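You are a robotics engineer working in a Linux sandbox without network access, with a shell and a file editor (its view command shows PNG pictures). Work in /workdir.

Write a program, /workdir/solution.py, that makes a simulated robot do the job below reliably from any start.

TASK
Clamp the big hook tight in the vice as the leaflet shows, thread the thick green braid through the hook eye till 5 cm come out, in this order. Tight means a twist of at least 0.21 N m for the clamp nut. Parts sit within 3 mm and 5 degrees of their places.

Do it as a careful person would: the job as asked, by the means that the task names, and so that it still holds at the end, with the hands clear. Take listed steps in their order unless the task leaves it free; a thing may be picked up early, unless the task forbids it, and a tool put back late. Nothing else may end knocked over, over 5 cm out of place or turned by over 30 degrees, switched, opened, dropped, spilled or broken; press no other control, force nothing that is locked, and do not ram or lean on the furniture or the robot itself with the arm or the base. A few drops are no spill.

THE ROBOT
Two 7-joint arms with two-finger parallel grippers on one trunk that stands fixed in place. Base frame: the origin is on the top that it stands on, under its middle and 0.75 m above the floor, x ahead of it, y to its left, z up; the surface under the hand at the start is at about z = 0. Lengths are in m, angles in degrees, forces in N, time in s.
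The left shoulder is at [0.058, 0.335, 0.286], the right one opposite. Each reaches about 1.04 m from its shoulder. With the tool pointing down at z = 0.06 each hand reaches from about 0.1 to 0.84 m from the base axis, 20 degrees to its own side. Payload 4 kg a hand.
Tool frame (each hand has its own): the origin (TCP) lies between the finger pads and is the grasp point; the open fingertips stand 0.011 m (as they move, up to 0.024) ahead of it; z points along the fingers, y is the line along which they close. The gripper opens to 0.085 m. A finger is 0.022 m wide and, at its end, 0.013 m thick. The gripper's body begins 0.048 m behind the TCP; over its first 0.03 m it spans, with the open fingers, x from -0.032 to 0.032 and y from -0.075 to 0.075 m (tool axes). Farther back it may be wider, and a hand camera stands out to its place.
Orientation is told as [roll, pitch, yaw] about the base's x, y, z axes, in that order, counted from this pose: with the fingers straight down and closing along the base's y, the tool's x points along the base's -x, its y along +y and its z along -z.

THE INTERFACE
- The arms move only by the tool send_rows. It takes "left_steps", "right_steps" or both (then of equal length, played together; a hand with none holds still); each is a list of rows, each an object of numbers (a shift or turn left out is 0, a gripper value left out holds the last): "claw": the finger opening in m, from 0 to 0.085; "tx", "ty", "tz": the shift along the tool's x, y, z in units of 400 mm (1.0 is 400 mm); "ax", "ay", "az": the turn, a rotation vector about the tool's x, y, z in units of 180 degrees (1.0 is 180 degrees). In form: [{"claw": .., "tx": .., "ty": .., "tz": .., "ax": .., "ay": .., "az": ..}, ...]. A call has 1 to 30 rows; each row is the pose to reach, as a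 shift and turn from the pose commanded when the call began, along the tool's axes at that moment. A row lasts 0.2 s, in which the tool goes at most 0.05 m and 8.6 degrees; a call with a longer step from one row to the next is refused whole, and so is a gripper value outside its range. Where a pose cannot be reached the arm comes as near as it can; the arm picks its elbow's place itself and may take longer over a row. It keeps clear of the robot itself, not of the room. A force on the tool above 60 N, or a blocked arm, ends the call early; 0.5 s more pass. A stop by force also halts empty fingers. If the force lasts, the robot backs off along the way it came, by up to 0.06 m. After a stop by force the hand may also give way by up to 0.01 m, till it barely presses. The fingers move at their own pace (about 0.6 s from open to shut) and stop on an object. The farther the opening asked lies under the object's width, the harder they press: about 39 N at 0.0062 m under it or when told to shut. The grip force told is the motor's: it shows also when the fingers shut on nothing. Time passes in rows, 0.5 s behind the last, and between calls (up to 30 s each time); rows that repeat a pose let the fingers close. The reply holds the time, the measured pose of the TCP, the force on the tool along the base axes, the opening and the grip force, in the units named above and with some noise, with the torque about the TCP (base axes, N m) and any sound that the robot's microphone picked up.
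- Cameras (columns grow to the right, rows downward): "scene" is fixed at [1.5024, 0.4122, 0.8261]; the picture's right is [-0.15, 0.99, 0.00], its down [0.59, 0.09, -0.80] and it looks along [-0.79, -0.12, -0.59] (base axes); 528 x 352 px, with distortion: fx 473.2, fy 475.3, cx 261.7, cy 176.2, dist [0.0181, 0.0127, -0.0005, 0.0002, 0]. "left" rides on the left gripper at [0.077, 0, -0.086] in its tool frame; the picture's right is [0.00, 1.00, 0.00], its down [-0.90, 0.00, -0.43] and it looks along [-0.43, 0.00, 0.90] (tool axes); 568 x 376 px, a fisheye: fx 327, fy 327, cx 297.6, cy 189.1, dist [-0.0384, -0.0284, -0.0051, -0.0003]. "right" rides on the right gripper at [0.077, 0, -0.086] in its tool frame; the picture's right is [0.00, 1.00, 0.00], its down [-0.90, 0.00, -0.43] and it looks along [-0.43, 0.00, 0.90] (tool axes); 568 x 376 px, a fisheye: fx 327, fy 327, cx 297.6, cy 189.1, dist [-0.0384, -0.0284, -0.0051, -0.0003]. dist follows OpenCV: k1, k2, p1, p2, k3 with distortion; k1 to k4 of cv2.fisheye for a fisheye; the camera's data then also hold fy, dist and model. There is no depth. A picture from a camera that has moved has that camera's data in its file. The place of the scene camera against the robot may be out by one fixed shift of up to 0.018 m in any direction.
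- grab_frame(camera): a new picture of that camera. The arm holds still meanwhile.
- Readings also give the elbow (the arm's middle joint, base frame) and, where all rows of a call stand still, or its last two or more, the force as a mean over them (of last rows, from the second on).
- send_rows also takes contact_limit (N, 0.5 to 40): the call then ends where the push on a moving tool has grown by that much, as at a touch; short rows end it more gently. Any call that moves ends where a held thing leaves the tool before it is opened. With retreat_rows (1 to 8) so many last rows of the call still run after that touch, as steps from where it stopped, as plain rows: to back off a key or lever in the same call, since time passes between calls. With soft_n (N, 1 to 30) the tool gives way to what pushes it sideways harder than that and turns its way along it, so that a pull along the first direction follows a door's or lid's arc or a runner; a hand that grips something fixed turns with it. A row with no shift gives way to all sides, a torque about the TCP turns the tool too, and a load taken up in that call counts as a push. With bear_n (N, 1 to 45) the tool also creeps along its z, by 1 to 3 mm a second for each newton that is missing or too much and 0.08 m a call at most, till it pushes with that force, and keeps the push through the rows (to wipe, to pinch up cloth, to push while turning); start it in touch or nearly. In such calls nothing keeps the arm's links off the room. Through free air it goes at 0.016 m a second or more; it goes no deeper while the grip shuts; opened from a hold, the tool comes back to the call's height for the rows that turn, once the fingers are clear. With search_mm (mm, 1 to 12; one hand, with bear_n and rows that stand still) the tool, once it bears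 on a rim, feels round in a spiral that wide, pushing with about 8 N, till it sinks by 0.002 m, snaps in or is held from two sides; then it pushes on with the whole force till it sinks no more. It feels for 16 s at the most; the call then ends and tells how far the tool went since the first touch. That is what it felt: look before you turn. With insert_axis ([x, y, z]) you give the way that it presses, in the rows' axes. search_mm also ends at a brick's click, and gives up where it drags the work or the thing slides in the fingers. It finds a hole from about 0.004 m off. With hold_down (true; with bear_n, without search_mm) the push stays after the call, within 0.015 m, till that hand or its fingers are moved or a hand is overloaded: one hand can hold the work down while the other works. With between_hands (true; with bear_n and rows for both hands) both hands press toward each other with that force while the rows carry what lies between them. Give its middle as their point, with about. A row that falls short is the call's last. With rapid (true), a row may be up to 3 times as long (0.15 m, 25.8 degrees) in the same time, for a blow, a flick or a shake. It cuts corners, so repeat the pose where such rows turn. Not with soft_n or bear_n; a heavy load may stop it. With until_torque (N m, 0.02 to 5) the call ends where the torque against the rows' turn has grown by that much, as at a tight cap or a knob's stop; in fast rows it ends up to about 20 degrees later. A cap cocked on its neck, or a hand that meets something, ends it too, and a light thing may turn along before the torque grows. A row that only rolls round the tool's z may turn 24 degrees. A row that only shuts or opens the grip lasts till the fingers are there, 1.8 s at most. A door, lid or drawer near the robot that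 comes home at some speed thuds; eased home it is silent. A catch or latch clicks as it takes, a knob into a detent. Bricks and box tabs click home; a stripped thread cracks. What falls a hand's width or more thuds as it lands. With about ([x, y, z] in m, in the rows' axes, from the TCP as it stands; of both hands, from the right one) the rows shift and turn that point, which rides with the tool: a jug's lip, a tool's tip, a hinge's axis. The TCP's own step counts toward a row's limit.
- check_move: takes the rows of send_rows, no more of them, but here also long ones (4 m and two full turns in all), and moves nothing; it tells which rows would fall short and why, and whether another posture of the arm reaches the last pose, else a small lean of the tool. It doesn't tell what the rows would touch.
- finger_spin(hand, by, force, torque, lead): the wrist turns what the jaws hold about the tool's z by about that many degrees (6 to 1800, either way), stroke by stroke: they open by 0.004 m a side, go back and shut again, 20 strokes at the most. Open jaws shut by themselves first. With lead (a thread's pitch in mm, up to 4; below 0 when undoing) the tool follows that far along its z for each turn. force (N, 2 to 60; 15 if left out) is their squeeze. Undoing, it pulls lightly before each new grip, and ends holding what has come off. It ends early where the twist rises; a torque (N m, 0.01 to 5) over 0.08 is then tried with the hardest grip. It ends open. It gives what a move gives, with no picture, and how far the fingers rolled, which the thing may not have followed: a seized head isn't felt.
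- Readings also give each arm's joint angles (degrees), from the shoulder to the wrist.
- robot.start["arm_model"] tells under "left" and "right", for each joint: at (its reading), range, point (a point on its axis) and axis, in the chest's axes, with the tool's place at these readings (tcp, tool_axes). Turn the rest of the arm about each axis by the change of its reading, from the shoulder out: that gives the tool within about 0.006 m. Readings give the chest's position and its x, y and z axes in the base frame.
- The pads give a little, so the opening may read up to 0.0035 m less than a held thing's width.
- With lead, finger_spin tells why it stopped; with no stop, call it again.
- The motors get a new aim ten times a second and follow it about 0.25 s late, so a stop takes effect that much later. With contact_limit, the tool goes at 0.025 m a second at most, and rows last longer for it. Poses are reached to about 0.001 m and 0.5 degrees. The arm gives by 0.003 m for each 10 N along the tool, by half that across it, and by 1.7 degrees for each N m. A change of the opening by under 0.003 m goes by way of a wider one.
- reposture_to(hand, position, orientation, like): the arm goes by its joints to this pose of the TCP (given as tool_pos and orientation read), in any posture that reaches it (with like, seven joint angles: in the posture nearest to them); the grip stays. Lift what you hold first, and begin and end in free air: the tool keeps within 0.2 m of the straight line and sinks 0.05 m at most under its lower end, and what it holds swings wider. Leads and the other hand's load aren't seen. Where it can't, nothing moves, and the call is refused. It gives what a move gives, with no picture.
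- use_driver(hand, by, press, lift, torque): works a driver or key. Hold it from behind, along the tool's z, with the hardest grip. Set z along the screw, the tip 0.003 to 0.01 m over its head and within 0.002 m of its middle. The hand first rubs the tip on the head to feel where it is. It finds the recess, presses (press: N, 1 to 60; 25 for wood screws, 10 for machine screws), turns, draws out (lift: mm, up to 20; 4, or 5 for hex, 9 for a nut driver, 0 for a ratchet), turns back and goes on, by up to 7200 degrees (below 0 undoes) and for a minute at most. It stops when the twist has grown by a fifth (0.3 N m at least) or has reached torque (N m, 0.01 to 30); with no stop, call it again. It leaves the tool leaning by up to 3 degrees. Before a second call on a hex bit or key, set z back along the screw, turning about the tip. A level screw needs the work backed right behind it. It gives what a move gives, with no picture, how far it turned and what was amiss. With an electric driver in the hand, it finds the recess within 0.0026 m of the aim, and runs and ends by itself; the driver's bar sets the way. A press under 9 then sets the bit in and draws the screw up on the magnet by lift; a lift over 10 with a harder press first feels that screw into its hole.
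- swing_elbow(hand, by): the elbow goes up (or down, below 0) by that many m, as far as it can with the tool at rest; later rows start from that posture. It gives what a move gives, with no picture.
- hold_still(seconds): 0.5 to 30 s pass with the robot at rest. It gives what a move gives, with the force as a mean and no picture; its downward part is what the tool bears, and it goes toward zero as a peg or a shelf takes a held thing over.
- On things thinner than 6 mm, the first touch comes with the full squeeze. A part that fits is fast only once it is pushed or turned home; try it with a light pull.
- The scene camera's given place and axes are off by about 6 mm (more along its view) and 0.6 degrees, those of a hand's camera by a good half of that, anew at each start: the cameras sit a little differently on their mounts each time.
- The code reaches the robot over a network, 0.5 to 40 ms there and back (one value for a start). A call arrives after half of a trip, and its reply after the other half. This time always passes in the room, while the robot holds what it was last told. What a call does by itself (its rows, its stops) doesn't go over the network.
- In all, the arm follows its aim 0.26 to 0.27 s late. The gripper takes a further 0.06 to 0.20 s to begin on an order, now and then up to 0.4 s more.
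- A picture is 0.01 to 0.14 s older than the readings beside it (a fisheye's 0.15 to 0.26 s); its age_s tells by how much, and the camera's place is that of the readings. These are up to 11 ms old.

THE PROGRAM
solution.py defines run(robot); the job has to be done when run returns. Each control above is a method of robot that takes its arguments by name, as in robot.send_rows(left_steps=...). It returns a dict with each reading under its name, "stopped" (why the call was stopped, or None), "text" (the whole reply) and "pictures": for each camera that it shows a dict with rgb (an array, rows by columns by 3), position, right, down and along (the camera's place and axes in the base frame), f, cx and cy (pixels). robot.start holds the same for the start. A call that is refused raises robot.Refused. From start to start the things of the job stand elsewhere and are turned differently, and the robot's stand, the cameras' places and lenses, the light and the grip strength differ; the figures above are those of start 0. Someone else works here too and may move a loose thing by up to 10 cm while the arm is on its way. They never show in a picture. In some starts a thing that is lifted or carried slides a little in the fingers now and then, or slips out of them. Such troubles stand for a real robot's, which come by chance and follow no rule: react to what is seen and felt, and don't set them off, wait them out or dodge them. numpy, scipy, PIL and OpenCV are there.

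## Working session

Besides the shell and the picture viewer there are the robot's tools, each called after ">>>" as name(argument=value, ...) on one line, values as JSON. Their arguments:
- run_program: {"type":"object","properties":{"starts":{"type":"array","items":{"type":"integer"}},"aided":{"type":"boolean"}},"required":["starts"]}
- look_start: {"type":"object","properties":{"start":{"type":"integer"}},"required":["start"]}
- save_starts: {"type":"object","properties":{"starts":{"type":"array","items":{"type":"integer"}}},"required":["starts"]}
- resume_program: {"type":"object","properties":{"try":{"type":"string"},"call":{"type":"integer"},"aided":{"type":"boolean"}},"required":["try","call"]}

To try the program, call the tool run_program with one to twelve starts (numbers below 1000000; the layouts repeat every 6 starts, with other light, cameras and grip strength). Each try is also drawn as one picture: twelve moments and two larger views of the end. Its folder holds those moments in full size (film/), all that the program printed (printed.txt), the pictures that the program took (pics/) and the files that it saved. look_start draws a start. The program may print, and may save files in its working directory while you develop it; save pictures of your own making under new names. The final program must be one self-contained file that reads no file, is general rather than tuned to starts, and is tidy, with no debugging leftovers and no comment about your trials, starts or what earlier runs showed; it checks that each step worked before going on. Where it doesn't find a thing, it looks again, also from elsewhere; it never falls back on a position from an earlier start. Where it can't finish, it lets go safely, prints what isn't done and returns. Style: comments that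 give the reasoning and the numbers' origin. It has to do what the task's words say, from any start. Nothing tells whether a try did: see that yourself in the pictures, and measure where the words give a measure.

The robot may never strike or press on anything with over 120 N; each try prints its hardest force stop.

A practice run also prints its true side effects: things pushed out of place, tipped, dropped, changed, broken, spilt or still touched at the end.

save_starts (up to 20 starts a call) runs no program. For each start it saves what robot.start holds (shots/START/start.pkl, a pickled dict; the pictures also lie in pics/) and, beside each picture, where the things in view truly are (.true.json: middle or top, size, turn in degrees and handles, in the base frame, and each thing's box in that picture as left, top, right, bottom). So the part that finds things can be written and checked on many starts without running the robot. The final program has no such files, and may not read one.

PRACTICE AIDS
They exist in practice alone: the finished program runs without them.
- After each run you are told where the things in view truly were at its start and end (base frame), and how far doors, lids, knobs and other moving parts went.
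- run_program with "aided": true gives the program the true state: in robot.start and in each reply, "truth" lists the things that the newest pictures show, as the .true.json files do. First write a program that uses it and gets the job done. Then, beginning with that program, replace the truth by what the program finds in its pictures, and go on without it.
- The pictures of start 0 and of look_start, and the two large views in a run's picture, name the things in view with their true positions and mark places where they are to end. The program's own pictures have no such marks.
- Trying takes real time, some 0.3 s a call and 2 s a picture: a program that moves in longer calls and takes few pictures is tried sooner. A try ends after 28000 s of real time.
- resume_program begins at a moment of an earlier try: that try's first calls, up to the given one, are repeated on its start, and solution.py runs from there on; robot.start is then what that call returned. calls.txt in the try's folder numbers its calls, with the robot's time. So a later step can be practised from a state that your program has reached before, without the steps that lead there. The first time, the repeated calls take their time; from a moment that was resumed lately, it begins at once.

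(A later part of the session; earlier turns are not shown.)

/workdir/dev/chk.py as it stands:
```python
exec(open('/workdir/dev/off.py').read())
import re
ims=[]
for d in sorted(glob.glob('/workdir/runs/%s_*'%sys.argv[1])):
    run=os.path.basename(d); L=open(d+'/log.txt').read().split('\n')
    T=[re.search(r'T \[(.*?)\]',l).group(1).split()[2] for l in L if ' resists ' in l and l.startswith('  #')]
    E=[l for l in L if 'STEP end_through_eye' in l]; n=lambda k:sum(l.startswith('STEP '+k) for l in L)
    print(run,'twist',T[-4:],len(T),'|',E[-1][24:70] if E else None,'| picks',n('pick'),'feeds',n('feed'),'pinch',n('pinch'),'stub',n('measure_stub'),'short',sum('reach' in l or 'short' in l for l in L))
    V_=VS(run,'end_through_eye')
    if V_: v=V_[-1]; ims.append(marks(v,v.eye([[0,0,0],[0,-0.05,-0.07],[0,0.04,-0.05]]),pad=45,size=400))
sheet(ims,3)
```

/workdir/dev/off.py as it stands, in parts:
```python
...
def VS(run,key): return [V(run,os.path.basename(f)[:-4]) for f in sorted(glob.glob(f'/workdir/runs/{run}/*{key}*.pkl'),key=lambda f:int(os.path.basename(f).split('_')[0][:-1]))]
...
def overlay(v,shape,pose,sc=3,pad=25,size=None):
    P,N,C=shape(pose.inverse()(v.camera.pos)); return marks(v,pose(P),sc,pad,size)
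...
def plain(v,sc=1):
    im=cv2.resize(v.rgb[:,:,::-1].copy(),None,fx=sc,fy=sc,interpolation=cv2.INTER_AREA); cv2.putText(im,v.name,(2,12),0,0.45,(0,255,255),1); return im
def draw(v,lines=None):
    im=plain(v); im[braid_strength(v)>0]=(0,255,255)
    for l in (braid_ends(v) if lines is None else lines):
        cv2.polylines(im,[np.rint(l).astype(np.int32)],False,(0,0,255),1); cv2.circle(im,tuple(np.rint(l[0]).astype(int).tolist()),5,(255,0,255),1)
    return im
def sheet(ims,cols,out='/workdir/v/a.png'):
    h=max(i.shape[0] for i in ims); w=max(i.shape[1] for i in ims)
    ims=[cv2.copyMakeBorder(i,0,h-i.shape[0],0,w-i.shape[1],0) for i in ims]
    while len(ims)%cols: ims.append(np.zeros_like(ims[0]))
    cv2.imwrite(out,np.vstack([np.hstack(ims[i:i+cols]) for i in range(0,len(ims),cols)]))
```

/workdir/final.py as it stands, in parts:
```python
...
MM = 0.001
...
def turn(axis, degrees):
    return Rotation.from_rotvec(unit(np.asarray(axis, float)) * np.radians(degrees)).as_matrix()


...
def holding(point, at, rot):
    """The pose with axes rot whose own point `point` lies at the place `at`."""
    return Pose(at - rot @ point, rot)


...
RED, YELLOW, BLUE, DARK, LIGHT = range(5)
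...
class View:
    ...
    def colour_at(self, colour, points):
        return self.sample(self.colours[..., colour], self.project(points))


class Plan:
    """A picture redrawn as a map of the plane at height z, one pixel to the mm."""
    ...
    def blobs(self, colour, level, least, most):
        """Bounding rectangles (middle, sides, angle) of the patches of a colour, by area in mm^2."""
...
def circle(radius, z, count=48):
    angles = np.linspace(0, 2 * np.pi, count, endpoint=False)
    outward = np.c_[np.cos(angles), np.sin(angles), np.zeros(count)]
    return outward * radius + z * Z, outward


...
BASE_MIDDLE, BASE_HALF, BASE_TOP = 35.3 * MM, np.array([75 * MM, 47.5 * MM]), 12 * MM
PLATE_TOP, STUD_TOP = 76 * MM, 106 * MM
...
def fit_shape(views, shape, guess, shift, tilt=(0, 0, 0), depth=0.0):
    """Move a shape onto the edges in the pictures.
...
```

>>> run_program(starts=[113,108,297,284,304,271,341,328,268,323])

```text
start 113: the program ran to its end; ended at 566 s after 275 calls; force stops 0; side effects: none; picture: runs/042_start113/film.png
truly, at the start (base frame, m): big hook middle [0.677, 0.264, 0.023], turned 43.0 degrees; clamp disc middle [0.761, 0.344, 0.015], turned 43.0 degrees; clamp nut middle [0.812, 0.392, 0.019], turned 43.0 degrees; thick green braid middle [0.646, 0.374, 0.012]; hook eye top [0.723, 0.281, 0.023], turned 43.0 degrees; vice leaflet middle [0.23, 0.176, 0.133], turned 48.0 degrees; kitchen scale middle [0.417, 0.445, 0.009], turned 45.0 degrees; kitchen scale tare button middle [0.517, 0.423, 0.019], slid to -0.0 (shut 0.0, open 0.002); tying vice middle [0.495, 0.177, 0.053], turned 45.0 degrees; lid middle [0.279, 0.633, 0.059], turned 45.0 degrees; rubber stamp middle [0.431, 0.629, 0.039],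 turned 135.0 degrees; rig tub middle [0.279, 0.633, 0.03], turned 45.0 degrees; hook box lid middle [0.124, 0.51, 0.029], turned to -0.0 degrees (shut 0.0, open 160.0); batch card middle [0.601, 0.566, 0.0], turned 49.0 degrees; vice parts board middle [0.694, 0.356, 0.011], turned 43.0 degrees; hook box middle [0.124, 0.51, 0.013], turned 69.0 degrees
truly, at the end (base frame, m): big hook middle [0.493, 0.175, 0.078], turned 45.0 degrees; clamp disc middle [0.471, 0.152, 0.086], turned 42.0 degrees; clamp nut middle [0.47, 0.152, 0.102], turned -18.0 degrees; thick green braid middle [0.574, 0.274, 0.023]; hook eye top [0.538, 0.193, 0.078], turned 45.0 degrees; vice parts board middle [0.694, 0.356, 0.011], turned 43.0 degrees; batch card middle [0.601, 0.566, 0.0], turned 49.0 degrees; kitchen scale middle [0.417, 0.445, 0.009], turned 45.0 degrees; tying vice middle [0.495, 0.177, 0.053], turned 45.0 degrees; rubber stamp middle [0.431, 0.629, 0.039], turned 135.0 degrees; batch card middle [0.527, 0.647, 0.0], turned 45.0 degrees
truly, parts that move: kitchen scale tare button slides from 0 (shut) to 2 (open) mm: -0 at the start, -0 to -0 on the way, -0 at the end; hook box lid turns from 0 (shut) to 160 (open) degrees: -0 at the start, -0 to -0 on the way, -0 at the end; ink pad lid turns from 0 (shut) to 180 (open) degrees: 180 at the start, 180 to 180 on the way, 180 at the end
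The hook is clamped tight and the braid hangs through its eye.

start 108: the program ran to its end; ended at 566 s after 293 calls; force stops 0; side effects: none; picture: runs/042_start108/film.png
truly, at the start (base frame, m): big hook middle [0.658, 0.279, 0.023], turned 40.0 degrees; clamp disc middle [0.746, 0.354, 0.015], turned 40.0 degrees; clamp nut middle [0.8, 0.399, 0.019], turned 40.0 degrees; thick green braid middle [0.634, 0.391, 0.012]; hook eye top [0.705, 0.294, 0.023], turned 40.0 degrees; vice leaflet middle [0.24, 0.184, 0.133], turned 45.0 degrees; tying vice middle [0.495, 0.177, 0.053], turned 45.0 degrees; kitchen scale tare button middle [0.517, 0.423, 0.019], slid to -0.0 (shut 0.0, open 0.002); kitchen scale middle [0.417, 0.445, 0.009], turned 45.0 degrees; rubber stamp middle [0.431, 0.629, 0.039], turned 135.0 degrees; lid middle [0.279, 0.633, 0.059], turned 45.0 degrees; batch card middle [0.601, 0.566, 0.0], turned 49.0 degrees; rig tub middle [0.279, 0.633, 0.03], turned 45.0 degrees; batch card middle [0.527, 0.647, 0.0], turned 45.0 degrees; vice parts board middle [0.68, 0.37, 0.011], turned 40.0 degrees
truly, at the end (base frame, m): big hook middle [0.492, 0.174, 0.078], turned 46.0 degrees; clamp disc middle [0.471, 0.152, 0.086], turned 34.0 degrees; clamp nut middle [0.47, 0.152, 0.102], turned -20.0 degrees; thick green braid middle [0.567, 0.28, 0.024]; hook eye top [0.537, 0.192, 0.078], turned 46.0 degrees; kitchen scale tare button middle [0.517, 0.423, 0.019], slid to -0.0 (shut 0.0, open 0.002); vice parts board middle [0.68, 0.37, 0.011], turned 40.0 degrees; batch card middle [0.601, 0.566, 0.0], turned 49.0 degrees; kitchen scale middle [0.417, 0.445, 0.009], turned 45.0 degrees; tying vice middle [0.495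, 0.177, 0.053], turned 45.0 degrees; rubber stamp middle [0.431, 0.629, 0.039], turned 135.0 degrees; batch card middle [0.527, 0.647, 0.0], turned 45.0 degrees
truly, parts that move: kitchen scale tare button slides from 0 (shut) to 2 (open) mm: -0 at the start, -0 to -0 on the way, -0 at the end; ink pad lid turns from 0 (shut) to 180 (open) degrees: 180 at the start, 180 to 180 on the way, 180 at the end
The hook is clamped tight and the braid hangs through its eye.

start 297: the program ran to its end; ended at 587 s after 291 calls; force stops 0; side effects: none; picture: runs/042_start297/film.png
truly, at the start (base frame, m): big hook middle [0.659, 0.254, 0.023], turned 44.0 degrees; clamp disc middle [0.742, 0.334, 0.015], turned 44.0 degrees; clamp nut middle [0.792, 0.383, 0.019], turned 44.0 degrees; thick green braid middle [0.627, 0.364, 0.012]; hook eye top [0.704, 0.272, 0.023], turned 44.0 degrees; vice leaflet middle [0.222, 0.18, 0.133], turned 40.0 degrees; tying vice middle [0.495, 0.177, 0.053], turned 45.0 degrees; kitchen scale middle [0.417, 0.445, 0.009], turned 45.0 degrees; kitchen scale tare button middle [0.517, 0.423, 0.019], slid to -0.0 (shut 0.0, open 0.002); lid middle [0.279, 0.633, 0.059], turned 45.0 degrees; rubber stamp middle [0.431, 0.629, 0.039], turned 135.0 degrees; rig tub middle [0.279, 0.633, 0.03], turned 45.0 degrees; hook box lid middle [0.124, 0.51, 0.029], turned to -0.0 degrees (shut 0.0, open 160.0); vice parts board middle [0.675, 0.346, 0.011], turned 44.0 degrees; batch card middle [0.601, 0.566, 0.0], turned 49.0 degrees; hook box middle [0.124, 0.51, 0.013], turned 69.0 degrees
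truly, at the end (base frame, m): big hook middle [0.493, 0.174, 0.078], turned 44.0 degrees; clamp disc middle [0.471, 0.152, 0.086], turned 39.0 degrees; clamp nut middle [0.47, 0.152, 0.102], turned -17.0 degrees; thick green braid middle [0.567, 0.272, 0.023]; hook eye top [0.538, 0.192, 0.078], turned 44.0 degrees; kitchen scale tare button middle [0.517, 0.423, 0.019], slid to -0.0 (shut 0.0, open 0.002); vice parts board middle [0.675, 0.346, 0.011], turned 44.0 degrees; batch card middle [0.601, 0.566, 0.0], turned 49.0 degrees; kitchen scale middle [0.417, 0.445, 0.009], turned 45.0 degrees; tying vice middle [0.495, 0.177, 0.053], turned 45.0 degrees; rubber stamp middle [0.431, 0.629, 0.039], turned 135.0 degrees; batch card middle [0.527, 0.647, 0.0], turned 45.0 degrees
truly, parts that move: kitchen scale tare button slides from 0 (shut) to 2 (open) mm: -0 at the start, -0 to -0 on the way, -0 at the end; hook box lid turns from 0 (shut) to 160 (open) degrees: -0 at the start, -0 to -0 on the way, -0 at the end; ink pad lid turns from 0 (shut) to 180 (open) degrees: 180 at the start, 180 to 180 on the way, 180 at the end
The hook is clamped tight and the braid hangs through its eye.

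start 284: the program ran to its end; ended at 558 s after 276 calls; force stops 0; side effects: none; picture: runs/042_start284/film.png
truly, at the start (base frame, m): big hook middle [0.674, 0.281, 0.023], turned 45.0 degrees; clamp disc middle [0.755, 0.362, 0.015], turned 45.0 degrees; clamp nut middle [0.805, 0.412, 0.019], turned 45.0 degrees; thick green braid middle [0.64, 0.39, 0.012]; hook eye top [0.719, 0.299, 0.023], turned 45.0 degrees; vice leaflet middle [0.241, 0.162, 0.133], turned 46.0 degrees; tying vice middle [0.495, 0.177, 0.053], turned 45.0 degrees; lid middle [0.279, 0.633, 0.059], turned 45.0 degrees; kitchen scale middle [0.417, 0.445, 0.009], turned 45.0 degrees; rubber stamp middle [0.431, 0.629, 0.039], turned 135.0 degrees; rig tub middle [0.279, 0.633, 0.03], turned 45.0 degrees; kitchen scale tare button middle [0.517, 0.423, 0.019], slid to -0.0 (shut 0.0, open 0.002); batch card middle [0.527, 0.647, 0.0], turned 45.0 degrees; hook box lid middle [0.124, 0.51, 0.029], turned to -0.0 degrees (shut 0.0, open 160.0); batch card middle [0.601, 0.566, 0.0], turned 49.0 degrees; ink pad middle [0.453, 0.742, 0.008], turned 45.0 degrees
truly, at the end (base frame, m): big hook middle [0.493, 0.174, 0.078], turned 44.0 degrees; clamp disc middle [0.471, 0.152, 0.086], turned 42.0 degrees; clamp nut middle [0.47, 0.152, 0.102], turned -19.0 degrees; thick green braid middle [0.57, 0.276, 0.023]; hook eye top [0.539, 0.192, 0.078], turned 44.0 degrees; vice parts board middle [0.688, 0.373, 0.011], turned 45.0 degrees; batch card middle [0.601, 0.566, 0.0], turned 49.0 degrees; kitchen scale middle [0.417, 0.445, 0.009], turned 45.0 degrees; tying vice middle [0.495, 0.177, 0.053], turned 45.0 degrees; rubber stamp middle [0.431, 0.629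, 0.039], turned 135.0 degrees; batch card middle [0.527, 0.647, 0.0], turned 45.0 degrees
truly, parts that move: kitchen scale tare button slides from 0 (shut) to 2 (open) mm: -0 at the start, -0 to -0 on the way, -0 at the end; hook box lid turns from 0 (shut) to 160 (open) degrees: -0 at the start, -0 to -0 on the way, -0 at the end; ink pad lid turns from 0 (shut) to 180 (open) degrees: 180 at the start, 180 to 180 on the way, 180 at the end
The hook is clamped tight and the braid hangs through its eye.

start 304: the program ran to its end; ended at 551 s after 269 calls; force stops 0; side effects: none; picture: runs/042_start304/film.png
truly, at the start (base frame, m): big hook middle [0.657, 0.269, 0.023], turned 41.0 degrees; clamp disc middle [0.745, 0.344, 0.015], turned 41.0 degrees; clamp nut middle [0.798, 0.39, 0.019], turned 41.0 degrees; thick green braid middle [0.632, 0.38, 0.012]; hook eye top [0.704, 0.284, 0.023], turned 41.0 degrees; kitchen scale tare button middle [0.517, 0.423, 0.019], slid to -0.0 (shut 0.0, open 0.002); kitchen scale middle [0.417, 0.445, 0.009], turned 45.0 degrees; rubber stamp middle [0.431, 0.629, 0.039], turned 135.0 degrees; batch card middle [0.601, 0.566, 0.0], turned 49.0 degrees; lid middle [0.279, 0.633, 0.059], turned 45.0 degrees; vice leaflet middle [0.246, 0.169, 0.133], turned 48.0 degrees; batch card middle [0.527, 0.647, 0.0], turned 45.0 degrees; vice parts board middle [0.678, 0.36, 0.011], turned 41.0 degrees; rig tub middle [0.279, 0.633, 0.03], turned 45.0 degrees; tying vice middle [0.495, 0.177, 0.053], turned 45.0 degrees; ink pad middle [0.453, 0.742, 0.008], turned 45.0 degrees
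truly, at the end (base frame, m): big hook middle [0.493, 0.174, 0.078], turned 45.0 degrees; clamp disc middle [0.471, 0.152, 0.086], turned 37.0 degrees; clamp nut middle [0.47, 0.152, 0.102], turned -15.0 degrees; thick green braid middle [0.566, 0.275, 0.023]; hook eye top [0.538, 0.192, 0.078], turned 45.0 degrees; kitchen scale tare button middle [0.517, 0.423, 0.019], slid to -0.0 (shut 0.0, open 0.002); vice parts board middle [0.678, 0.36, 0.011], turned 41.0 degrees; batch card middle [0.601, 0.566, 0.0], turned 49.0 degrees; kitchen scale middle [0.417, 0.445, 0.009], turned 45.0 degrees; tying vice middle [0.495, 0.177, 0.053], turned 45.0 degrees; rubber stamp middle [0.431, 0.629, 0.039], turned 135.0 degrees; batch card middle [0.527, 0.647, 0.0], turned 45.0 degrees
truly, parts that move: kitchen scale tare button slides from 0 (shut) to 2 (open) mm: -0 at the start, -0 to -0 on the way, -0 at the end; ink pad lid turns from 0 (shut) to 180 (open) degrees: 180 at the start, 180 to 180 on the way, 180 at the end
The hook is clamped tight and the braid hangs through its eye.

start 271: the program ran to its end; ended at 561 s after 272 calls; force stops 0; side effects: none; picture: runs/042_start271/film.png
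truly, at the start (base frame, m): big hook middle [0.67, 0.288, 0.023], turned 44.0 degrees; clamp disc middle [0.752, 0.368, 0.015], turned 44.0 degrees; clamp nut middle [0.803, 0.417, 0.019], turned 44.0 degrees; thick green braid middle [0.637, 0.397, 0.012]; hook eye top [0.715, 0.305, 0.023], turned 44.0 degrees; rubber stamp middle [0.431, 0.629, 0.039], turned 135.0 degrees; lid middle [0.279, 0.633, 0.059], turned 45.0 degrees; batch card middle [0.527, 0.647, 0.0], turned 45.0 degrees; rig tub middle [0.279, 0.633, 0.03], turned 45.0 degrees; ink pad middle [0.453, 0.742, 0.008], turned 45.0 degrees; vice leaflet middle [0.227, 0.182, 0.133], turned 38.0 degrees; kitchen scale middle [0.417, 0.445, 0.009], turned 45.0 degrees; ink pad lid middle [0.401, 0.794, 0.016], turned to 180.0 degrees (shut 0.0, open 180.0); kitchen scale tare button middle [0.517, 0.423, 0.019], slid to -0.0 (shut 0.0, open 0.002); batch card middle [0.601, 0.566, 0.0], turned 49.0 degrees; tying vice middle [0.495, 0.177, 0.053], turned 45.0 degrees
truly, at the end (base frame, m): big hook middle [0.493, 0.174, 0.078], turned 44.0 degrees; clamp disc middle [0.471, 0.152, 0.086], turned 38.0 degrees; clamp nut middle [0.47, 0.152, 0.102], turned -11.0 degrees; thick green braid middle [0.568, 0.278, 0.023]; hook eye top [0.538, 0.192, 0.078], turned 44.0 degrees; kitchen scale tare button middle [0.517, 0.423, 0.019], slid to -0.0 (shut 0.0, open 0.002); vice parts board middle [0.685, 0.38, 0.011], turned 44.0 degrees; batch card middle [0.601, 0.566, 0.0], turned 49.0 degrees; kitchen scale middle [0.417, 0.445, 0.009], turned 45.0 degrees; tying vice middle [0.495, 0.177, 0.053], turned 45.0 degrees; rubber stamp middle [0.431, 0.629, 0.039], turned 135.0 degrees; batch card middle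 [0.527, 0.647, 0.0], turned 45.0 degrees
truly, parts that move: ink pad lid turns from 0 (shut) to 180 (open) degrees: 180 at the start, 180 to 180 on the way, 180 at the end; kitchen scale tare button slides from 0 (shut) to 2 (open) mm: -0 at the start, -0 to -0 on the way, -0 at the end; hook box lid turns from 0 (shut) to 160 (open) degrees: -0 at the start, -0 to -0 on the way, -0 at the end
The hook is clamped tight and the braid hangs through its eye.

start 341: the program ran to its end; ended at 624 s after 316 calls; force stops 0; side effects: none; picture: runs/042_start341/film.png
truly, at the start (base frame, m): big hook middle [0.677, 0.264, 0.023], turned 43.0 degrees; clamp disc middle [0.761, 0.344, 0.015], turned 43.0 degrees; clamp nut middle [0.812, 0.392, 0.019], turned 43.0 degrees; thick green braid middle [0.646, 0.374, 0.012]; hook eye top [0.723, 0.281, 0.023], turned 43.0 degrees; vice leaflet middle [0.23, 0.176, 0.133], turned 48.0 degrees; kitchen scale tare button middle [0.517, 0.423, 0.019], slid to -0.0 (shut 0.0, open 0.002); kitchen scale middle [0.417, 0.445, 0.009], turned 45.0 degrees; tying vice middle [0.495, 0.177, 0.053], turned 45.0 degrees; rubber stamp middle [0.431, 0.629, 0.039], turned 135.0 degrees; batch card middle [0.601, 0.566, 0.0], turned 49.0 degrees; lid middle [0.279, 0.633, 0.059], turned 45.0 degrees; batch card middle [0.527, 0.647, 0.0], turned 45.0 degrees; rig tub middle [0.279, 0.633, 0.03], turned 45.0 degrees; vice parts board middle [0.694, 0.356, 0.011], turned 43.0 degrees; ink pad middle [0.453, 0.742, 0.008], turned 45.0 degrees
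truly, at the end (base frame, m): big hook middle [0.492, 0.174, 0.078], turned 45.0 degrees; clamp disc middle [0.471, 0.152, 0.086], turned 37.0 degrees; clamp nut middle [0.47, 0.152, 0.102], turned -23.0 degrees; thick green braid middle [0.583, 0.272, 0.023]; hook eye top [0.538, 0.192, 0.078], turned 45.0 degrees; kitchen scale tare button middle [0.517, 0.423, 0.019], slid to -0.0 (shut 0.0, open 0.002); vice parts board middle [0.694, 0.356, 0.011], turned 43.0 degrees; batch card middle [0.601, 0.566, 0.0], turned 49.0 degrees; kitchen scale middle [0.417, 0.445, 0.009], turned 45.0 degrees; tying vice middle [0.495, 0.177, 0.053], turned 45.0 degrees; rubber stamp middle [0.431, 0.629, 0.039], turned 135.0 degrees; batch card middle [0.527, 0.647, 0.0], turned 45.0 degrees
truly, parts that move: kitchen scale tare button slides from 0 (shut) to 2 (open) mm: -0 at the start, -0 to -0 on the way, -0 at the end; ink pad lid turns from 0 (shut) to 180 (open) degrees: 180 at the start, 180 to 180 on the way, 180 at the end
The hook is clamped tight and the braid hangs through its eye.

start 328: the program ran to its end; ended at 63 s after 34 calls; force stops 0; side effects: none; picture: runs/042_start328/film.png
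truly, at the start (base frame, m): big hook middle [0.657, 0.269, 0.023], turned 41.0 degrees; clamp disc middle [0.745, 0.344, 0.015], turned 41.0 degrees; clamp nut middle [0.798, 0.39, 0.019], turned 41.0 degrees; thick green braid middle [0.632, 0.38, 0.012]; hook eye top [0.704, 0.284, 0.023], turned 41.0 degrees; vice leaflet middle [0.246, 0.169, 0.133], turned 48.0 degrees; kitchen scale tare button middle [0.517, 0.423, 0.019], slid to -0.0 (shut 0.0, open 0.002); kitchen scale middle [0.417, 0.445, 0.009], turned 45.0 degrees; tying vice middle [0.495, 0.177, 0.053], turned 45.0 degrees; rubber stamp middle [0.431, 0.629, 0.039], turned 135.0 degrees; lid middle [0.279, 0.633, 0.059], turned 45.0 degrees; batch card middle [0.601, 0.566, 0.0], turned 49.0 degrees; batch card middle [0.527, 0.647, 0.0], turned 45.0 degrees; rig tub middle [0.279, 0.633, 0.03], turned 45.0 degrees; vice parts board middle [0.678, 0.36, 0.011], turned 41.0 degrees; ink pad middle [0.453, 0.742, 0.008], turned 45.0 degrees
truly, at the end (base frame, m): big hook middle [0.657, 0.269, 0.023], turned 41.0 degrees; clamp disc middle [0.745, 0.344, 0.015], turned 41.0 degrees; clamp nut middle [0.798, 0.39, 0.019], turned 41.0 degrees; thick green braid middle [0.632, 0.38, 0.012]; hook eye top [0.704, 0.284, 0.023], turned 41.0 degrees; kitchen scale tare button middle [0.517, 0.423, 0.019], slid to -0.0 (shut 0.0, open 0.002); vice parts board middle [0.678, 0.36, 0.011], turned 41.0 degrees; batch card middle [0.601, 0.566, 0.0], turned 49.0 degrees; kitchen scale middle [0.417, 0.445, 0.009], turned 45.0 degrees; tying vice middle [0.495, 0.177, 0.053], turned 45.0 degrees; rubber stamp middle [0.431, 0.629, 0.039], turned 135.0 degrees; batch card middle [0.527, 0.647, 0.0],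 turned 45.0 degrees
truly, parts that move: kitchen scale tare button slides from 0 (shut) to 2 (open) mm: -0 at the start, -0 to -0 on the way, -0 at the end; ink pad lid turns from 0 (shut) to 180 (open) degrees: 180 at the start, 180 to 180 on the way, 180 at the end
Not done: finding the vice, laying the hook in the vice, putting the disc on, tightening the nut, threading the braid (the left hand falls short).

start 268: the program ran to its end; ended at 553 s after 278 calls; force stops 0; side effects: none; picture: runs/042_start268/film.png
truly, at the start (base frame, m): big hook middle [0.657, 0.269, 0.023], turned 41.0 degrees; clamp disc middle [0.745, 0.344, 0.015], turned 41.0 degrees; clamp nut middle [0.798, 0.39, 0.019], turned 41.0 degrees; thick green braid middle [0.632, 0.38, 0.012]; hook eye top [0.704, 0.284, 0.023], turned 41.0 degrees; rubber stamp middle [0.431, 0.629, 0.039], turned 135.0 degrees; lid middle [0.279, 0.633, 0.059], turned 45.0 degrees; kitchen scale middle [0.417, 0.445, 0.009], turned 45.0 degrees; rig tub middle [0.279, 0.633, 0.03], turned 45.0 degrees; kitchen scale tare button middle [0.517, 0.423, 0.019], slid to -0.0 (shut 0.0, open 0.002); batch card middle [0.527, 0.647, 0.0], turned 45.0 degrees; ink pad middle [0.453, 0.742, 0.008], turned 45.0 degrees; batch card middle [0.601, 0.566, 0.0], turned 49.0 degrees; ink pad lid middle [0.401, 0.794, 0.016], turned to 180.0 degrees (shut 0.0, open 180.0); vice leaflet middle [0.246, 0.169, 0.133], turned 48.0 degrees; hook box lid middle [0.124, 0.51, 0.029], turned to -0.0 degrees (shut 0.0, open 160.0)
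truly, at the end (base frame, m): big hook middle [0.493, 0.174, 0.078], turned 44.0 degrees; clamp disc middle [0.47, 0.153, 0.086], turned 39.0 degrees; clamp nut middle [0.47, 0.152, 0.102], turned -22.0 degrees; thick green braid middle [0.568, 0.278, 0.024]; hook eye top [0.538, 0.192, 0.078], turned 44.0 degrees; kitchen scale tare button middle [0.517, 0.423, 0.019], slid to -0.0 (shut 0.0, open 0.002); vice parts board middle [0.678, 0.36, 0.011], turned 41.0 degrees; batch card middle [0.601, 0.566, 0.0], turned 49.0 degrees; kitchen scale middle [0.417, 0.445, 0.009], turned 45.0 degrees; tying vice middle [0.495, 0.177, 0.053], turned 45.0 degrees; rubber stamp middle [0.431, 0.629, 0.039], turned 135.0 degrees; batch card middle [0.527, 0.647, 0.0], turned 45.0 degrees
truly, parts that move: kitchen scale tare button slides from 0 (shut) to 2 (open) mm: -0 at the start, -0 to -0 on the way, -0 at the end; ink pad lid turns from 0 (shut) to 180 (open) degrees: 180 at the start, 180 to 180 on the way, 180 at the end; hook box lid turns from 0 (shut) to 160 (open) degrees: -0 at the start, -0 to -0 on the way, -0 at the end
The hook is clamped tight and the braid hangs through its eye.

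start 323: the program ran to its end; ended at 555 s after 267 calls; force stops 0; side effects: none; picture: runs/042_start323/film.png
truly, at the start (base frame, m): big hook middle [0.677, 0.264, 0.023], turned 43.0 degrees; clamp disc middle [0.761, 0.344, 0.015], turned 43.0 degrees; clamp nut middle [0.812, 0.392, 0.019], turned 43.0 degrees; thick green braid middle [0.646, 0.374, 0.012]; hook eye top [0.723, 0.281, 0.023], turned 43.0 degrees; vice leaflet middle [0.23, 0.176, 0.133], turned 48.0 degrees; kitchen scale middle [0.417, 0.445, 0.009], turned 45.0 degrees; tying vice middle [0.495, 0.177, 0.053], turned 45.0 degrees; kitchen scale tare button middle [0.517, 0.423, 0.019], slid to -0.0 (shut 0.0, open 0.002); rubber stamp middle [0.431, 0.629, 0.039], turned 135.0 degrees; lid middle [0.279, 0.633, 0.059], turned 45.0 degrees; rig tub middle [0.279, 0.633, 0.03], turned 45.0 degrees; batch card middle [0.601, 0.566, 0.0], turned 49.0 degrees; batch card middle [0.527, 0.647, 0.0], turned 45.0 degrees; vice parts board middle [0.694, 0.356, 0.011], turned 43.0 degrees; ink pad middle [0.453, 0.742, 0.008], turned 45.0 degrees
truly, at the end (base frame, m): big hook middle [0.492, 0.174, 0.078], turned 45.0 degrees; clamp disc middle [0.47, 0.152, 0.086], turned 43.0 degrees; clamp nut middle [0.47, 0.152, 0.102], turned -17.0 degrees; thick green braid middle [0.575, 0.276, 0.023]; hook eye top [0.538, 0.192, 0.078], turned 45.0 degrees; kitchen scale tare button middle [0.517, 0.423, 0.019], slid to -0.0 (shut 0.0, open 0.002); vice parts board middle [0.694, 0.356, 0.011], turned 43.0 degrees; batch card middle [0.601, 0.566, 0.0], turned 49.0 degrees; kitchen scale middle [0.417, 0.445, 0.009], turned 45.0 degrees; tying vice middle [0.495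, 0.177, 0.053], turned 45.0 degrees; rubber stamp middle [0.431, 0.629, 0.039], turned 135.0 degrees; batch card middle [0.527, 0.647, 0.0], turned 45.0 degrees
truly, parts that move: kitchen scale tare button slides from 0 (shut) to 2 (open) mm: -0 at the start, -0 to -0 on the way, -0 at the end; ink pad lid turns from 0 (shut) to 180 (open) degrees: 180 at the start, 180 to 180 on the way, 180 at the end
The hook is clamped tight and the braid hangs through its eye.
```

```bash
cd /workdir; cut -c1-330 runs/042_start328/log.txt | sed 's/F \[[^]]*\] T \[[^]]*\] w [0-9. ]*//'; echo; grep -v '^ pic' runs/042_start304/log.txt | head -16 | sed 's/F \[[^]]*\] T \[[^]]*\] w [0-9. ]*//' | cut -c1-200; python3 dev/chk.py 042
```

```text
  #1 get_bearings r send_r 1.8 [375.5  23.8 378.8] [0. 0. 0.] q [48, 22, 0, 65, 0, 92, 132]  
  #2 get_bearings r repost 4.4 [ 400.2 -250.2  330.2] [  0.2   0.1 -60.2] q [12, 6, 0, 96, 0, 78, 107]  
  #3 get_bearings l send_r 5.8 [465.3 483.6 379.9] [ 0.1 -0.1  0. ] q [13, 20, 52, 75, -16, 92, -144]  
  #4 get_bearings l repost 8.0 [459.9 580.7 380.3] [ 0.   0.2 -0.2] q [-19, 22, 22, 66, -8, 93, -141]  
  #5 locate_vice l send_r 10.5 [551.3 421.6 331.7] [  0.    0.  -19.6] q [-2, 26, 15, 68, -6, 86, -145]  
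 pic 01l_locate_vice #7
STEP locate_vice  -> Pose[559.96 144.59   0.  ] yaw 135.6 #7
  #8 get_bearings l send_r 17.8 [ 179.34 -104.6   323.7 ] [  -0.2    0.1 -179.5] q [-15, 20, -19, 80, 6, 81, -4]  
  #9 get_bearings l send_r 22.4 [161.09 -17.93 317.3 ] [-0.1 -0.4 20.5] q [-31, 21, -56, 88, 18, 80, 133]  
  #10 calibrate l send_r 24.9 [ -1.25 -15.65 231.3 ] [ 0.1 20.1 40.6] q [-7, 51, -45, 56, 15, 91, 112]  
 pic 02l_calibrate #12
  #13 calibrate l send_r 28.9 [  7.91   7.87 183.2 ] [ 0.   0.  -4.4] q [-6, 44, -50, 80, 34, 71, 138]  
 pic 03l_calibrate #15
  #16 calibrate l send_r 34.7 [-10.17   3.18 180.5 ] [ -3.3 -11.7 152.2] q [19, 46, -9, 61, 10, 84, 0]  
  #17 calibrate l send_r 39.5 [-28.73   0.12 178.4 ] [ -3.4  24.1 -53. ] q [33, 61, 28, 36, -13, 107, -143]  
  #18 calibrate l send_r 40.2 [-29.78   0.77 177.2 ] [  0.   24.8 -44.5] q [33, 62, 29, 35, -14, 108, -151]  
 pic 04l_calibrate #20
  #21 calibrate l send_r 43.5 [ 10.63  -9.48 182.7 ] [  0.    0.2 -89.4] q [29, 36, 17, 80, -11, 65, -101]  
 pic 05l_calibrate #23
  #24 calibrate l send_r 47.6 [  0.02 -56.54 169.2 ] [   0.   -25.1 -134.3] q [4, 52, -1, 55, -18, 89, -48]  
 pic 06l_calibrate #26
  #27 calibrate l send_r 51.1 [  0.52   4.27 184.  ] [   0.1   10.2 -134.4] q [33, 34, 11, 85, 4, 59, -71]  
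 pic 07l_calibrate #29
  #30 calibrate l send_r 54.5 [-56.46 -48.17 195.1 ] [  -4.9  -18.  -173.4] q [17, 69, -2, 12, -1, 118, -24]  left hand out of reach, approached as far as the arm can: row 7 (row 7: joint 6 
 pic 08l_calibrate #32
 MOUNT 366 [ 0.04 -0.53 -0.08]
  #33 calibrate l send_r 59.0 [-55.14 -50.51 194.5 ] [  -4.4  -18.5 -173. ] q [16, 69, -2, 11, -2, 118, -24]  left hand out of reach, approached as far as the arm can: row 1 (row 1: joint 6 
STEP calibrate RAISED Trouble('the left hand falls short')
STEP get_bearings RAISED Trouble('the left hand falls short')
STEP rest_right  -> None #33
  #34 clear_hands l send_r 62.6 [ 150.45 -209.17  297.6 ] [-0.1 -0.1 84.8] q [-20, 36, -26, 62, 15, 86, 93]  
STEP clear_hands  -> None #34

  #1 get_bearings r send_r 0.9 [376.1  -1.7 380.1] [ 0.1 -0.1  0. ] q [47, 20, 2, 69, 0, 91, 134]  
  #2 get_bearings r repost 3.3 [ 399.7 -250.3  330. ] [  0.    0.3 -60.1] q [13, 6, 1, 96, 0, 78, 107]  
  #3 get_bearings l send_r 4.9 [466.5 443.1 377.2] [ 0.  -0.1  0. ] q [23, 19, 57, 78, -16, 91, -148]  
  #4 get_bearings l repost 7.4 [459.9 580.  380.1] [0.  0.  0.2] q [-18, 22, 24, 66, -9, 93, -141]  
  #5 locate_vice l send_r 9.2 [550.8 419.1 330.3] [  0.1   0.4 -20. ] q [-2, 26, 15, 68, -6, 86, -145]  
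STEP locate_vice  -> Pose[463.18 149.98   0.  ] yaw 45.3 #7
  #8 get_bearings l send_r 12.7 [157.4  -20.26 320.  ] [  0.3   0.  -70.1] q [10, 31, 3, 62, -1, 87, -118]  
  #9 calibrate l send_r 14.5 [  1.79 -14.86 231.1 ] [  0.3  19.8 -49.5] q [33, 37, 7, 71, 4, 90, -158]  
  #12 calibrate l send_r 17.6 [  9.18   5.82 183.2 ] [ -0.4   0.2 -95. ] q [18, 26, -6, 98, 3, 57, -110]  
  #15 calibrate l send_r 20.5 [-31.72  -0.33 179.3 ] [   0.3   24.6 -134.5] q [40, 25, -7, 106, 34, 55, -114]  
  #18 calibrate l send_r 23.6 [  6.69 -10.57 182.2 ] [  -0.1    0.6 -179.8] q [5, 30, -28, 96, 16, 58, -39]  
  #21 calibrate l send_r 26.7 [ -1.03 -54.23 166.6 ] [  0.2 -25.5 135.1] q [17, 55, -33, 59, 27, 99, -1]  
  #24 calibrate l send_r 30.2 [ -0.45   3.05 182.1 ] [  0.2  10.1 135.1] q [-11, 26, -45, 108, 22, 45, 2]  
  #27 calibrate l send_r 34.3 [-71.7  -59.45 201.1 ] [  0.2 -24.9  85.4] q [26, 47, -42, 73, 42, 94, 26]  
 MOUNT 644 [-0.89  2.34  1.98]
STEP calibrate  -> Pose[470.23 151.95   0.  ] yaw 45.0 #29
042_start108 twist ['0.24', '0.28', '0.3', '0.39'] 5 |  line [ -2.33 -36.66 -74.49] .. [ 0.5  -2.03 - | picks 4 feeds 1 pinch 1 stub 1 short 0
042_start113 twist ['-0.02', '0.24', '0.26', '0.36'] 4 |  line [  0.29 -39.2  -76.25] .. [-2.51 -2.19 - | picks 4 feeds 1 pinch 1 stub 1 short 0
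042_start268 twist ['-0.07', '0.11', '0.11', '0.32'] 4 |  line [ -7.76 -36.49 -75.87] .. [-0.18 -2.22 - | picks 4 feeds 1 pinch 1 stub 1 short 0
042_start271 twist ['0.05', '0.34'] 2 |  line [ -5.86 -34.86 -77.57] .. [-1.14 -2.26 - | picks 4 feeds 1 pinch 1 stub 1 short 0
042_start284 twist ['-0.2', '0.22', '0.31'] 3 |  line [  0.01 -37.07 -77.37] .. [ 2.81 -3.73   | picks 4 feeds 1 pinch 1 stub 1 short 0
042_start297 twist ['-0.02', '0.2', '0.33'] 3 |  line [ -0.05 -38.74 -76.41] .. [-0.63 -2.51 - | picks 4 feeds 1 pinch 1 stub 1 short 0
042_start304 twist ['0.04', '0.09', '0.21', '0.38'] 4 |  line [  0.59 -38.42 -76.21] .. [ 3.2  -2.16 - | picks 4 feeds 1 pinch 1 stub 1 short 0
042_start323 twist ['-0.03', '-0.03', '0.16', '0.34'] 4 |  line [  1.03 -35.43 -72.51] .. [-0.11 -3.68 - | picks 4 feeds 1 pinch 1 stub 1 short 0
042_start328 twist [] 0 | None | picks 0 feeds 0 pinch 0 stub 0 short 4
042_start341 twist ['0.17', '0.18', '0.21', '0.35'] 6 |  line [  0.68 -38.33 -75.59] .. [-2.43 -2.96 - | picks 6 feeds 1 pinch 1 stub 1 short 0
```

```bash
cd /workdir; cat > dev/t45.py <<'E'
exec(open('/workdir/dev/off.py').read())
v=VS('042_start328','locate')[0]; ims=[plain(v),cv2.cvtColor((np.clip(v.colours[...,BLUE],0,1)*255).astype(np.uint8),cv2.COLOR_GRAY2BGR)]
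for run in ('042_start328','042_start341','042_start304','042_start271'):
  v=VS(run,'locate')[0]
  for middle, sides, angle in Plan(v, BASE_TOP, 0.3).blobs(BLUE, 0.35, 4000, 22000):
    print(run,middle*1e3,sides*1e3,angle)
    for yaw in angle + np.arange(0, 360, 90):
        guess = holding(BASE_MIDDLE * X + BASE_TOP * Z, middle, turn(Z, yaw))
        pose, share, _ = fit_shape([v], base_shape, guess, (20, 20, 0), (0, 0, 10))
        head = pose(circle(22 * MM, PLATE_TOP)[0]); free = pose(circle(10 * MM, BASE_TOP)[0] + 0.09 * X)
        print('  ',pose.pos*1e3,'%.0f %.2f'%(pose.yaw,share),np.array([np.median(v.colour_at(BLUE, spot)) for spot in (head, free)]))
        if run[-3:]=='328' and share>0.3: ims.append(overlay(v,base_shape,pose,size=376))
sheet(ims,3)
E
python3 dev/t45.py; grep -n 'STEP\|FIT' runs/042_start341/log.txt | cut -c1-170 | sed -n 5,60p
```

```text
042_start328 [494.75 174.91  12.  ] [156.43 102.43] 46.432098388671875
   [467.94 146.51   0.  ] 44 0.45 [0.04 0.81]
   [559.96 144.59   0.  ] 136 0.52 [0.07 0.91]
   [517.49 197.04   0.  ] -135 0.52 [0.57 0.05]
   [503.21 200.37   0.  ] -45 0.32 [0.68 0.08]
042_start341 [495.95 177.09  12.  ] [158.24 105.61] 44.604862213134766
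   [470.98 148.97   0.  ] 43 0.50 [0.08 0.85]
   [562.29 145.83   0.  ] 135 0.41 [0.11 0.93]
   [521.36 198.56   0.  ] -136 0.53 [0.59 0.2 ]
   [434.49 196.25   0.  ] -43 0.30 [0.25 0.1 ]
042_start304 [489.97 178.28  12.  ] [154.2  101.37] 45.93919372558594
   [463.18 149.98   0.  ] 45 0.57 [0.01 0.75]
   [553.19 149.92   0.  ] 136 0.35 [0.03 0.82]
   [512.83 200.18   0.  ] -135 0.57 [0.53 0.04]
   [504.84 196.85   0.  ] -45 0.45 [0.12 0.05]
042_start271 [489.51 173.64  12.  ] [158.39 104.65] 45.0
   [466.1  144.27   0.  ] 46 0.72 [0.02 0.61]
   [555.6  145.23   0.  ] 136 0.47 [0.07 0.71]
   [515.44 194.78   0.  ] -134 0.72 [0.43 0.1 ]
   [426.84 197.78   0.  ] -48 0.25 [0.09 0.03]
50: FIT fit_lying big hook share 0.67 at [194.23 -65.73  23.  ] moved [ 0.96  0.52 -0.  ] tilt 0.0 yaw 43.3
51: FIT fit_lying big hook share 0.67 at [194.37 -65.69  23.  ] moved [ 0.34  3.25 11.  ] tilt 0.0 yaw 43.2
52: FIT fit_lying big hook share 0.68 at [194.25 -65.71  23.  ] moved [ 1.28  6.13 20.  ] tilt 0.0 yaw 43.2
53:STEP search big hook -> Pose[654.42 242.87  23.  ] yaw 43.2 #60
58: FIT fit_lying big hook share 0.63 at [193.98 -65.04  23.  ] moved [-0.28  0.66  0.  ] tilt 0.0 yaw 43.1
62:STEP lower_onto  -> True #69
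64:STEP pick big hook -> Pose[62.31 19.2  16.16] yaw 180.0 #70
66:STEP carry  -> None #71
68:STEP follow_vice  -> True #73
69: FIT fit_held big hook share 0.67 at [  2.94  -0.02 115.15] moved [ 2.41  0.23 -3.58] tilt 4.4 yaw 44.7
73:STEP put big hook -> True #76
76:STEP let_go  -> None #78
84:STEP follow_vice  -> True #88
85: FIT fit_seated big hook share 0.58 at [-1.04 -0.16 78.93] moved [-1.04 -0.16  0.93] tilt 0.8 yaw 45.1
86:STEP inspect big hook -> Pose[469.9  151.3   78.93] yaw 45.1 #88
87:STEP mount big hook -> Pose[469.9  151.3   78.93] yaw 45.1 #88
92: FIT fit_lying clamp disc share 0.89 at [339.67 -69.45   9.5 ] moved [-0.44 -0.    0.5 ] tilt 0.0 yaw 0.0
93:STEP search clamp disc -> Pose[759.99 342.96   9.5 ] yaw 0.0 #94
99: FIT fit_lying clamp disc share 0.88 at [341.09 -69.82  10.26] moved [1.26 0.74 0.76] tilt 0.0 yaw 0.0
105:STEP lower_onto  -> True #106
107:STEP pick clamp disc -> Pose[ 0.15 -0.   23.98] yaw -0.0 #107
110:STEP carry  -> None #109
112:STEP follow_vice  -> True #111
113: FIT fit_held clamp disc share 0.91 at [ -1.04   1.39 118.09] moved [-0.81  0.16 -1.27] tilt 0.1 yaw -0.1
117:STEP put clamp disc -> True #114
120:STEP let_go  -> None #116
127:STEP follow_vice  -> True #125
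128: FIT fit_seated clamp disc share 0.82 at [ 0.1  -0.21 80.46] moved [ 0.22 -0.08  0.46] tilt 0.0 yaw -0.1
129:STEP inspect clamp disc -> Pose[470.75 152.07  80.46] yaw -0.1 #125
130:STEP mount clamp disc -> Pose[470.75 152.07  80.46] yaw -0.1 #125
135: FIT fit_lying clamp nut share 0.98 at [411.29 -71.83   7.53] moved [ 1.05  0.61 -1.47] tilt 0.0 yaw 0.0
136:STEP search clamp nut -> Pose[812.36 391.86   7.53] yaw 0.0 #131
142: FIT fit_lying clamp nut share 0.92 at [410.95 -71.56   9.46] moved [-0.43 -0.04  1.93] tilt 0.0 yaw 0.0
148:STEP lower_onto  -> True #143
150:STEP pick clamp nut -> Pose[ 0.04 -0.   28.67] yaw -0.0 #144
153:STEP carry  -> None #146
155:STEP follow_vice  -> True #148
156: FIT fit_held clamp nut share 0.81 at [  0.05  -1.49 121.4 ] moved [0.06 0.32 0.17] tilt 0.9 yaw 0.1
162:STEP put clamp nut -> True #153
165:STEP let_go  -> None #155
172:STEP follow_vice  -> True #164
173: FIT fit_seated clamp nut share 0.90 at [-0.14 -0.01 99.47] moved [-0.09 -0.1  -0.53] tilt 0.0 yaw -0.1
174:STEP inspect clamp nut -> Pose[470.43 152.05  99.47] yaw -0.1 #164
175:STEP mount clamp nut -> Pose[470.43 152.05  99.47] yaw -0.1 #164
179:STEP lower_onto  -> True #167
194:STEP resists  -> True #181
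197:STEP let_go  -> None #183
204:STEP follow_vice  -> True #192
205: FIT fit_seated clamp nut share 0.93 at [-0.28 -0.07 91.69] moved [-0.14 -0.25 -8.31] tilt 0.0 yaw -0.1
206:STEP inspect clamp nut -> Pose[470.38 151.9   91.69] yaw -0.1 #192
207:STEP tighten  -> None #192
214:STEP find_eye  -> None #201
219:STEP search  -> line [295.8   44.91 -52.5 ] .. [258.59  43.41 -66.33] len 42.3 #207
226:STEP pick  -> None #215
227:STEP bring_end  -> None #215
238:STEP search  -> line [227.43  84.04 -66.53] .. [153.9   25.51 -67.48] len 191.2 #229
```

View /workdir/v/a.png

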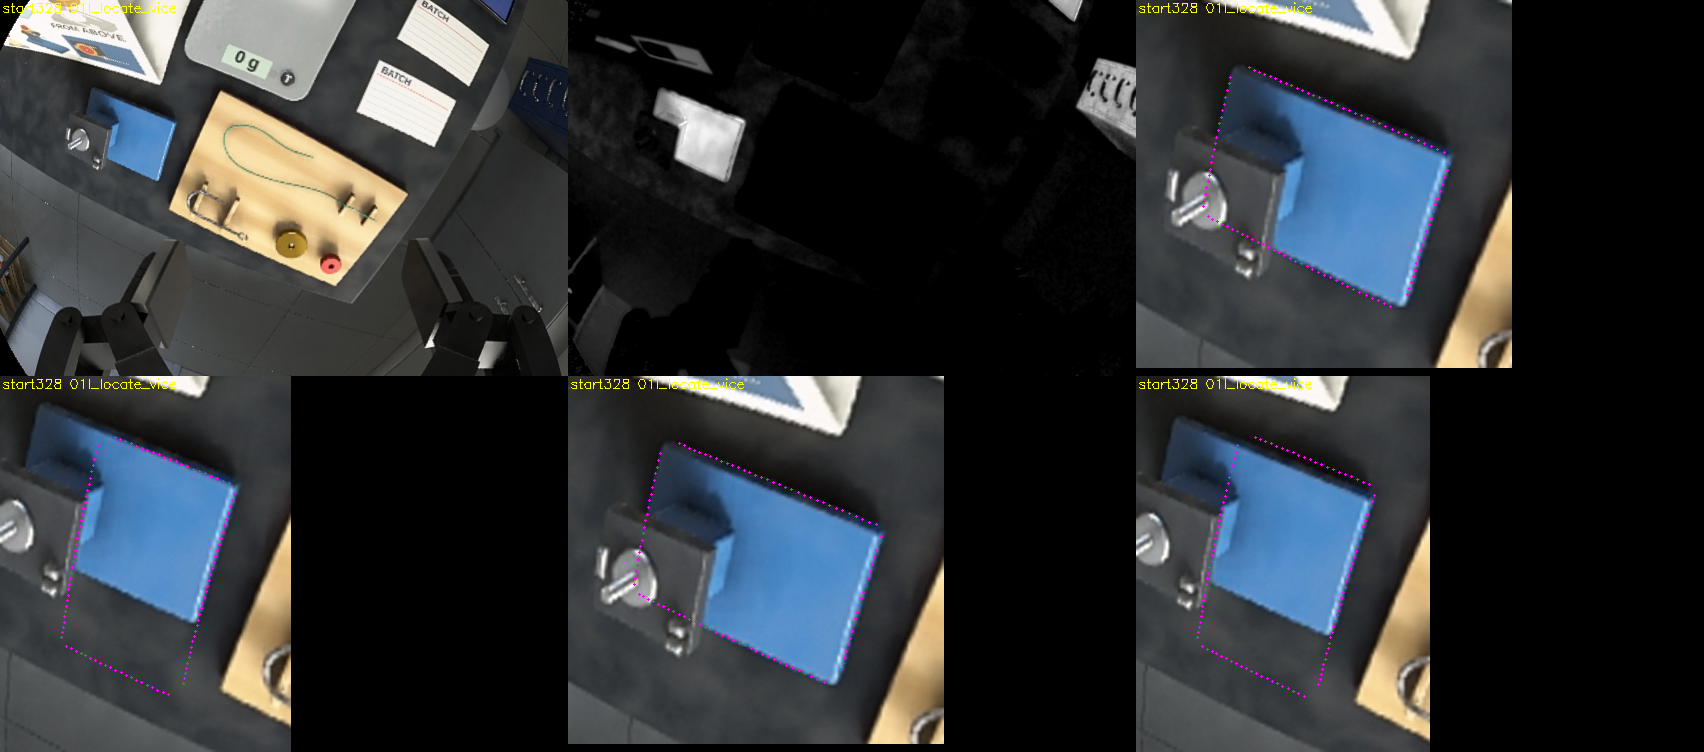

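```bash
cd /workdir; grep -n 'STEP' runs/042_start341/log.txt | cut -c1-170 | sed -n '/find_eye/,$p'; cat > dev/t46.py <<'E'
exec(open('/workdir/dev/off.py').read())
S=VS('042_start341','survey'); P=VS('042_start341','l_pick')
print([v.name for v in S[6:]],[v.name for v in P[6:]])
sheet([plain(S[7]),draw(S[6]),draw(S[7]),plain(P[7]),draw(P[6]),draw(P[7])],3)
E
python3 dev/t46.py
```

```text
214:STEP find_eye  -> None #201
219:STEP search  -> line [295.8   44.91 -52.5 ] .. [258.59  43.41 -66.33] len 42.3 #207
226:STEP pick  -> None #215
227:STEP bring_end  -> None #215
238:STEP search  -> line [227.43  84.04 -66.53] .. [153.9   25.51 -67.48] len 191.2 #229
246:STEP lower_onto  -> True #238
248:STEP pick  -> [-0.02  0.    0.02] #239
249:STEP rest_right  -> None #239
251:STEP shift  -> None #240
256:STEP let_go  -> None #244
257:STEP lay_on_rests  -> None #244
258:STEP bring_end  -> None #244
264:STEP search  -> line [335.05  43.98 -55.6 ] .. [309.38  44.08 -53.52] len 25.9 #251
275:STEP lower_onto  -> True #263
276:STEP nip left True 2.6/0.0 1.6/2.7
277:STEP pick  -> [0.   0.   0.02] #269
283:STEP measure_stub  -> line [33.36 -2.41 17.82] .. [10.97 -0.28 16.  ] len 22.9 #276
284:STEP way_through  -> 7 #276
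292:STEP feed  -> True #284
299:STEP nip right True 1.7/0.1 1.6/1.9
300:STEP pinch  -> 0.001 #296
303:STEP hand_over  -> 0.001 #298
304:STEP bring_end  -> 0.001 #298
307:STEP draw  -> None #300
310:STEP let_go  -> None #302
315:STEP rest_right  -> None #306
322:STEP end_through_eye  -> line [  0.68 -38.33 -75.59] .. [-2.43 -2.96 -6.  ] len 80.2 #315
323:STEP thread  -> None #315
324:STEP rest_right  -> None #315
326:STEP clear_hands  -> None #316
['start341 46l_survey', 'start341 47l_survey', 'start341 50l_survey', 'start341 51l_survey', 'start341 52l_survey', 'start341 53l_survey', 'start341 56l_survey', 'start341 57l_survey'] ['start341 48l_pick', 'start341 49l_pick', 'start341 54l_pick', 'start341 55l_pick', 'start341 58l_pick', 'start341 59l_pick']
```

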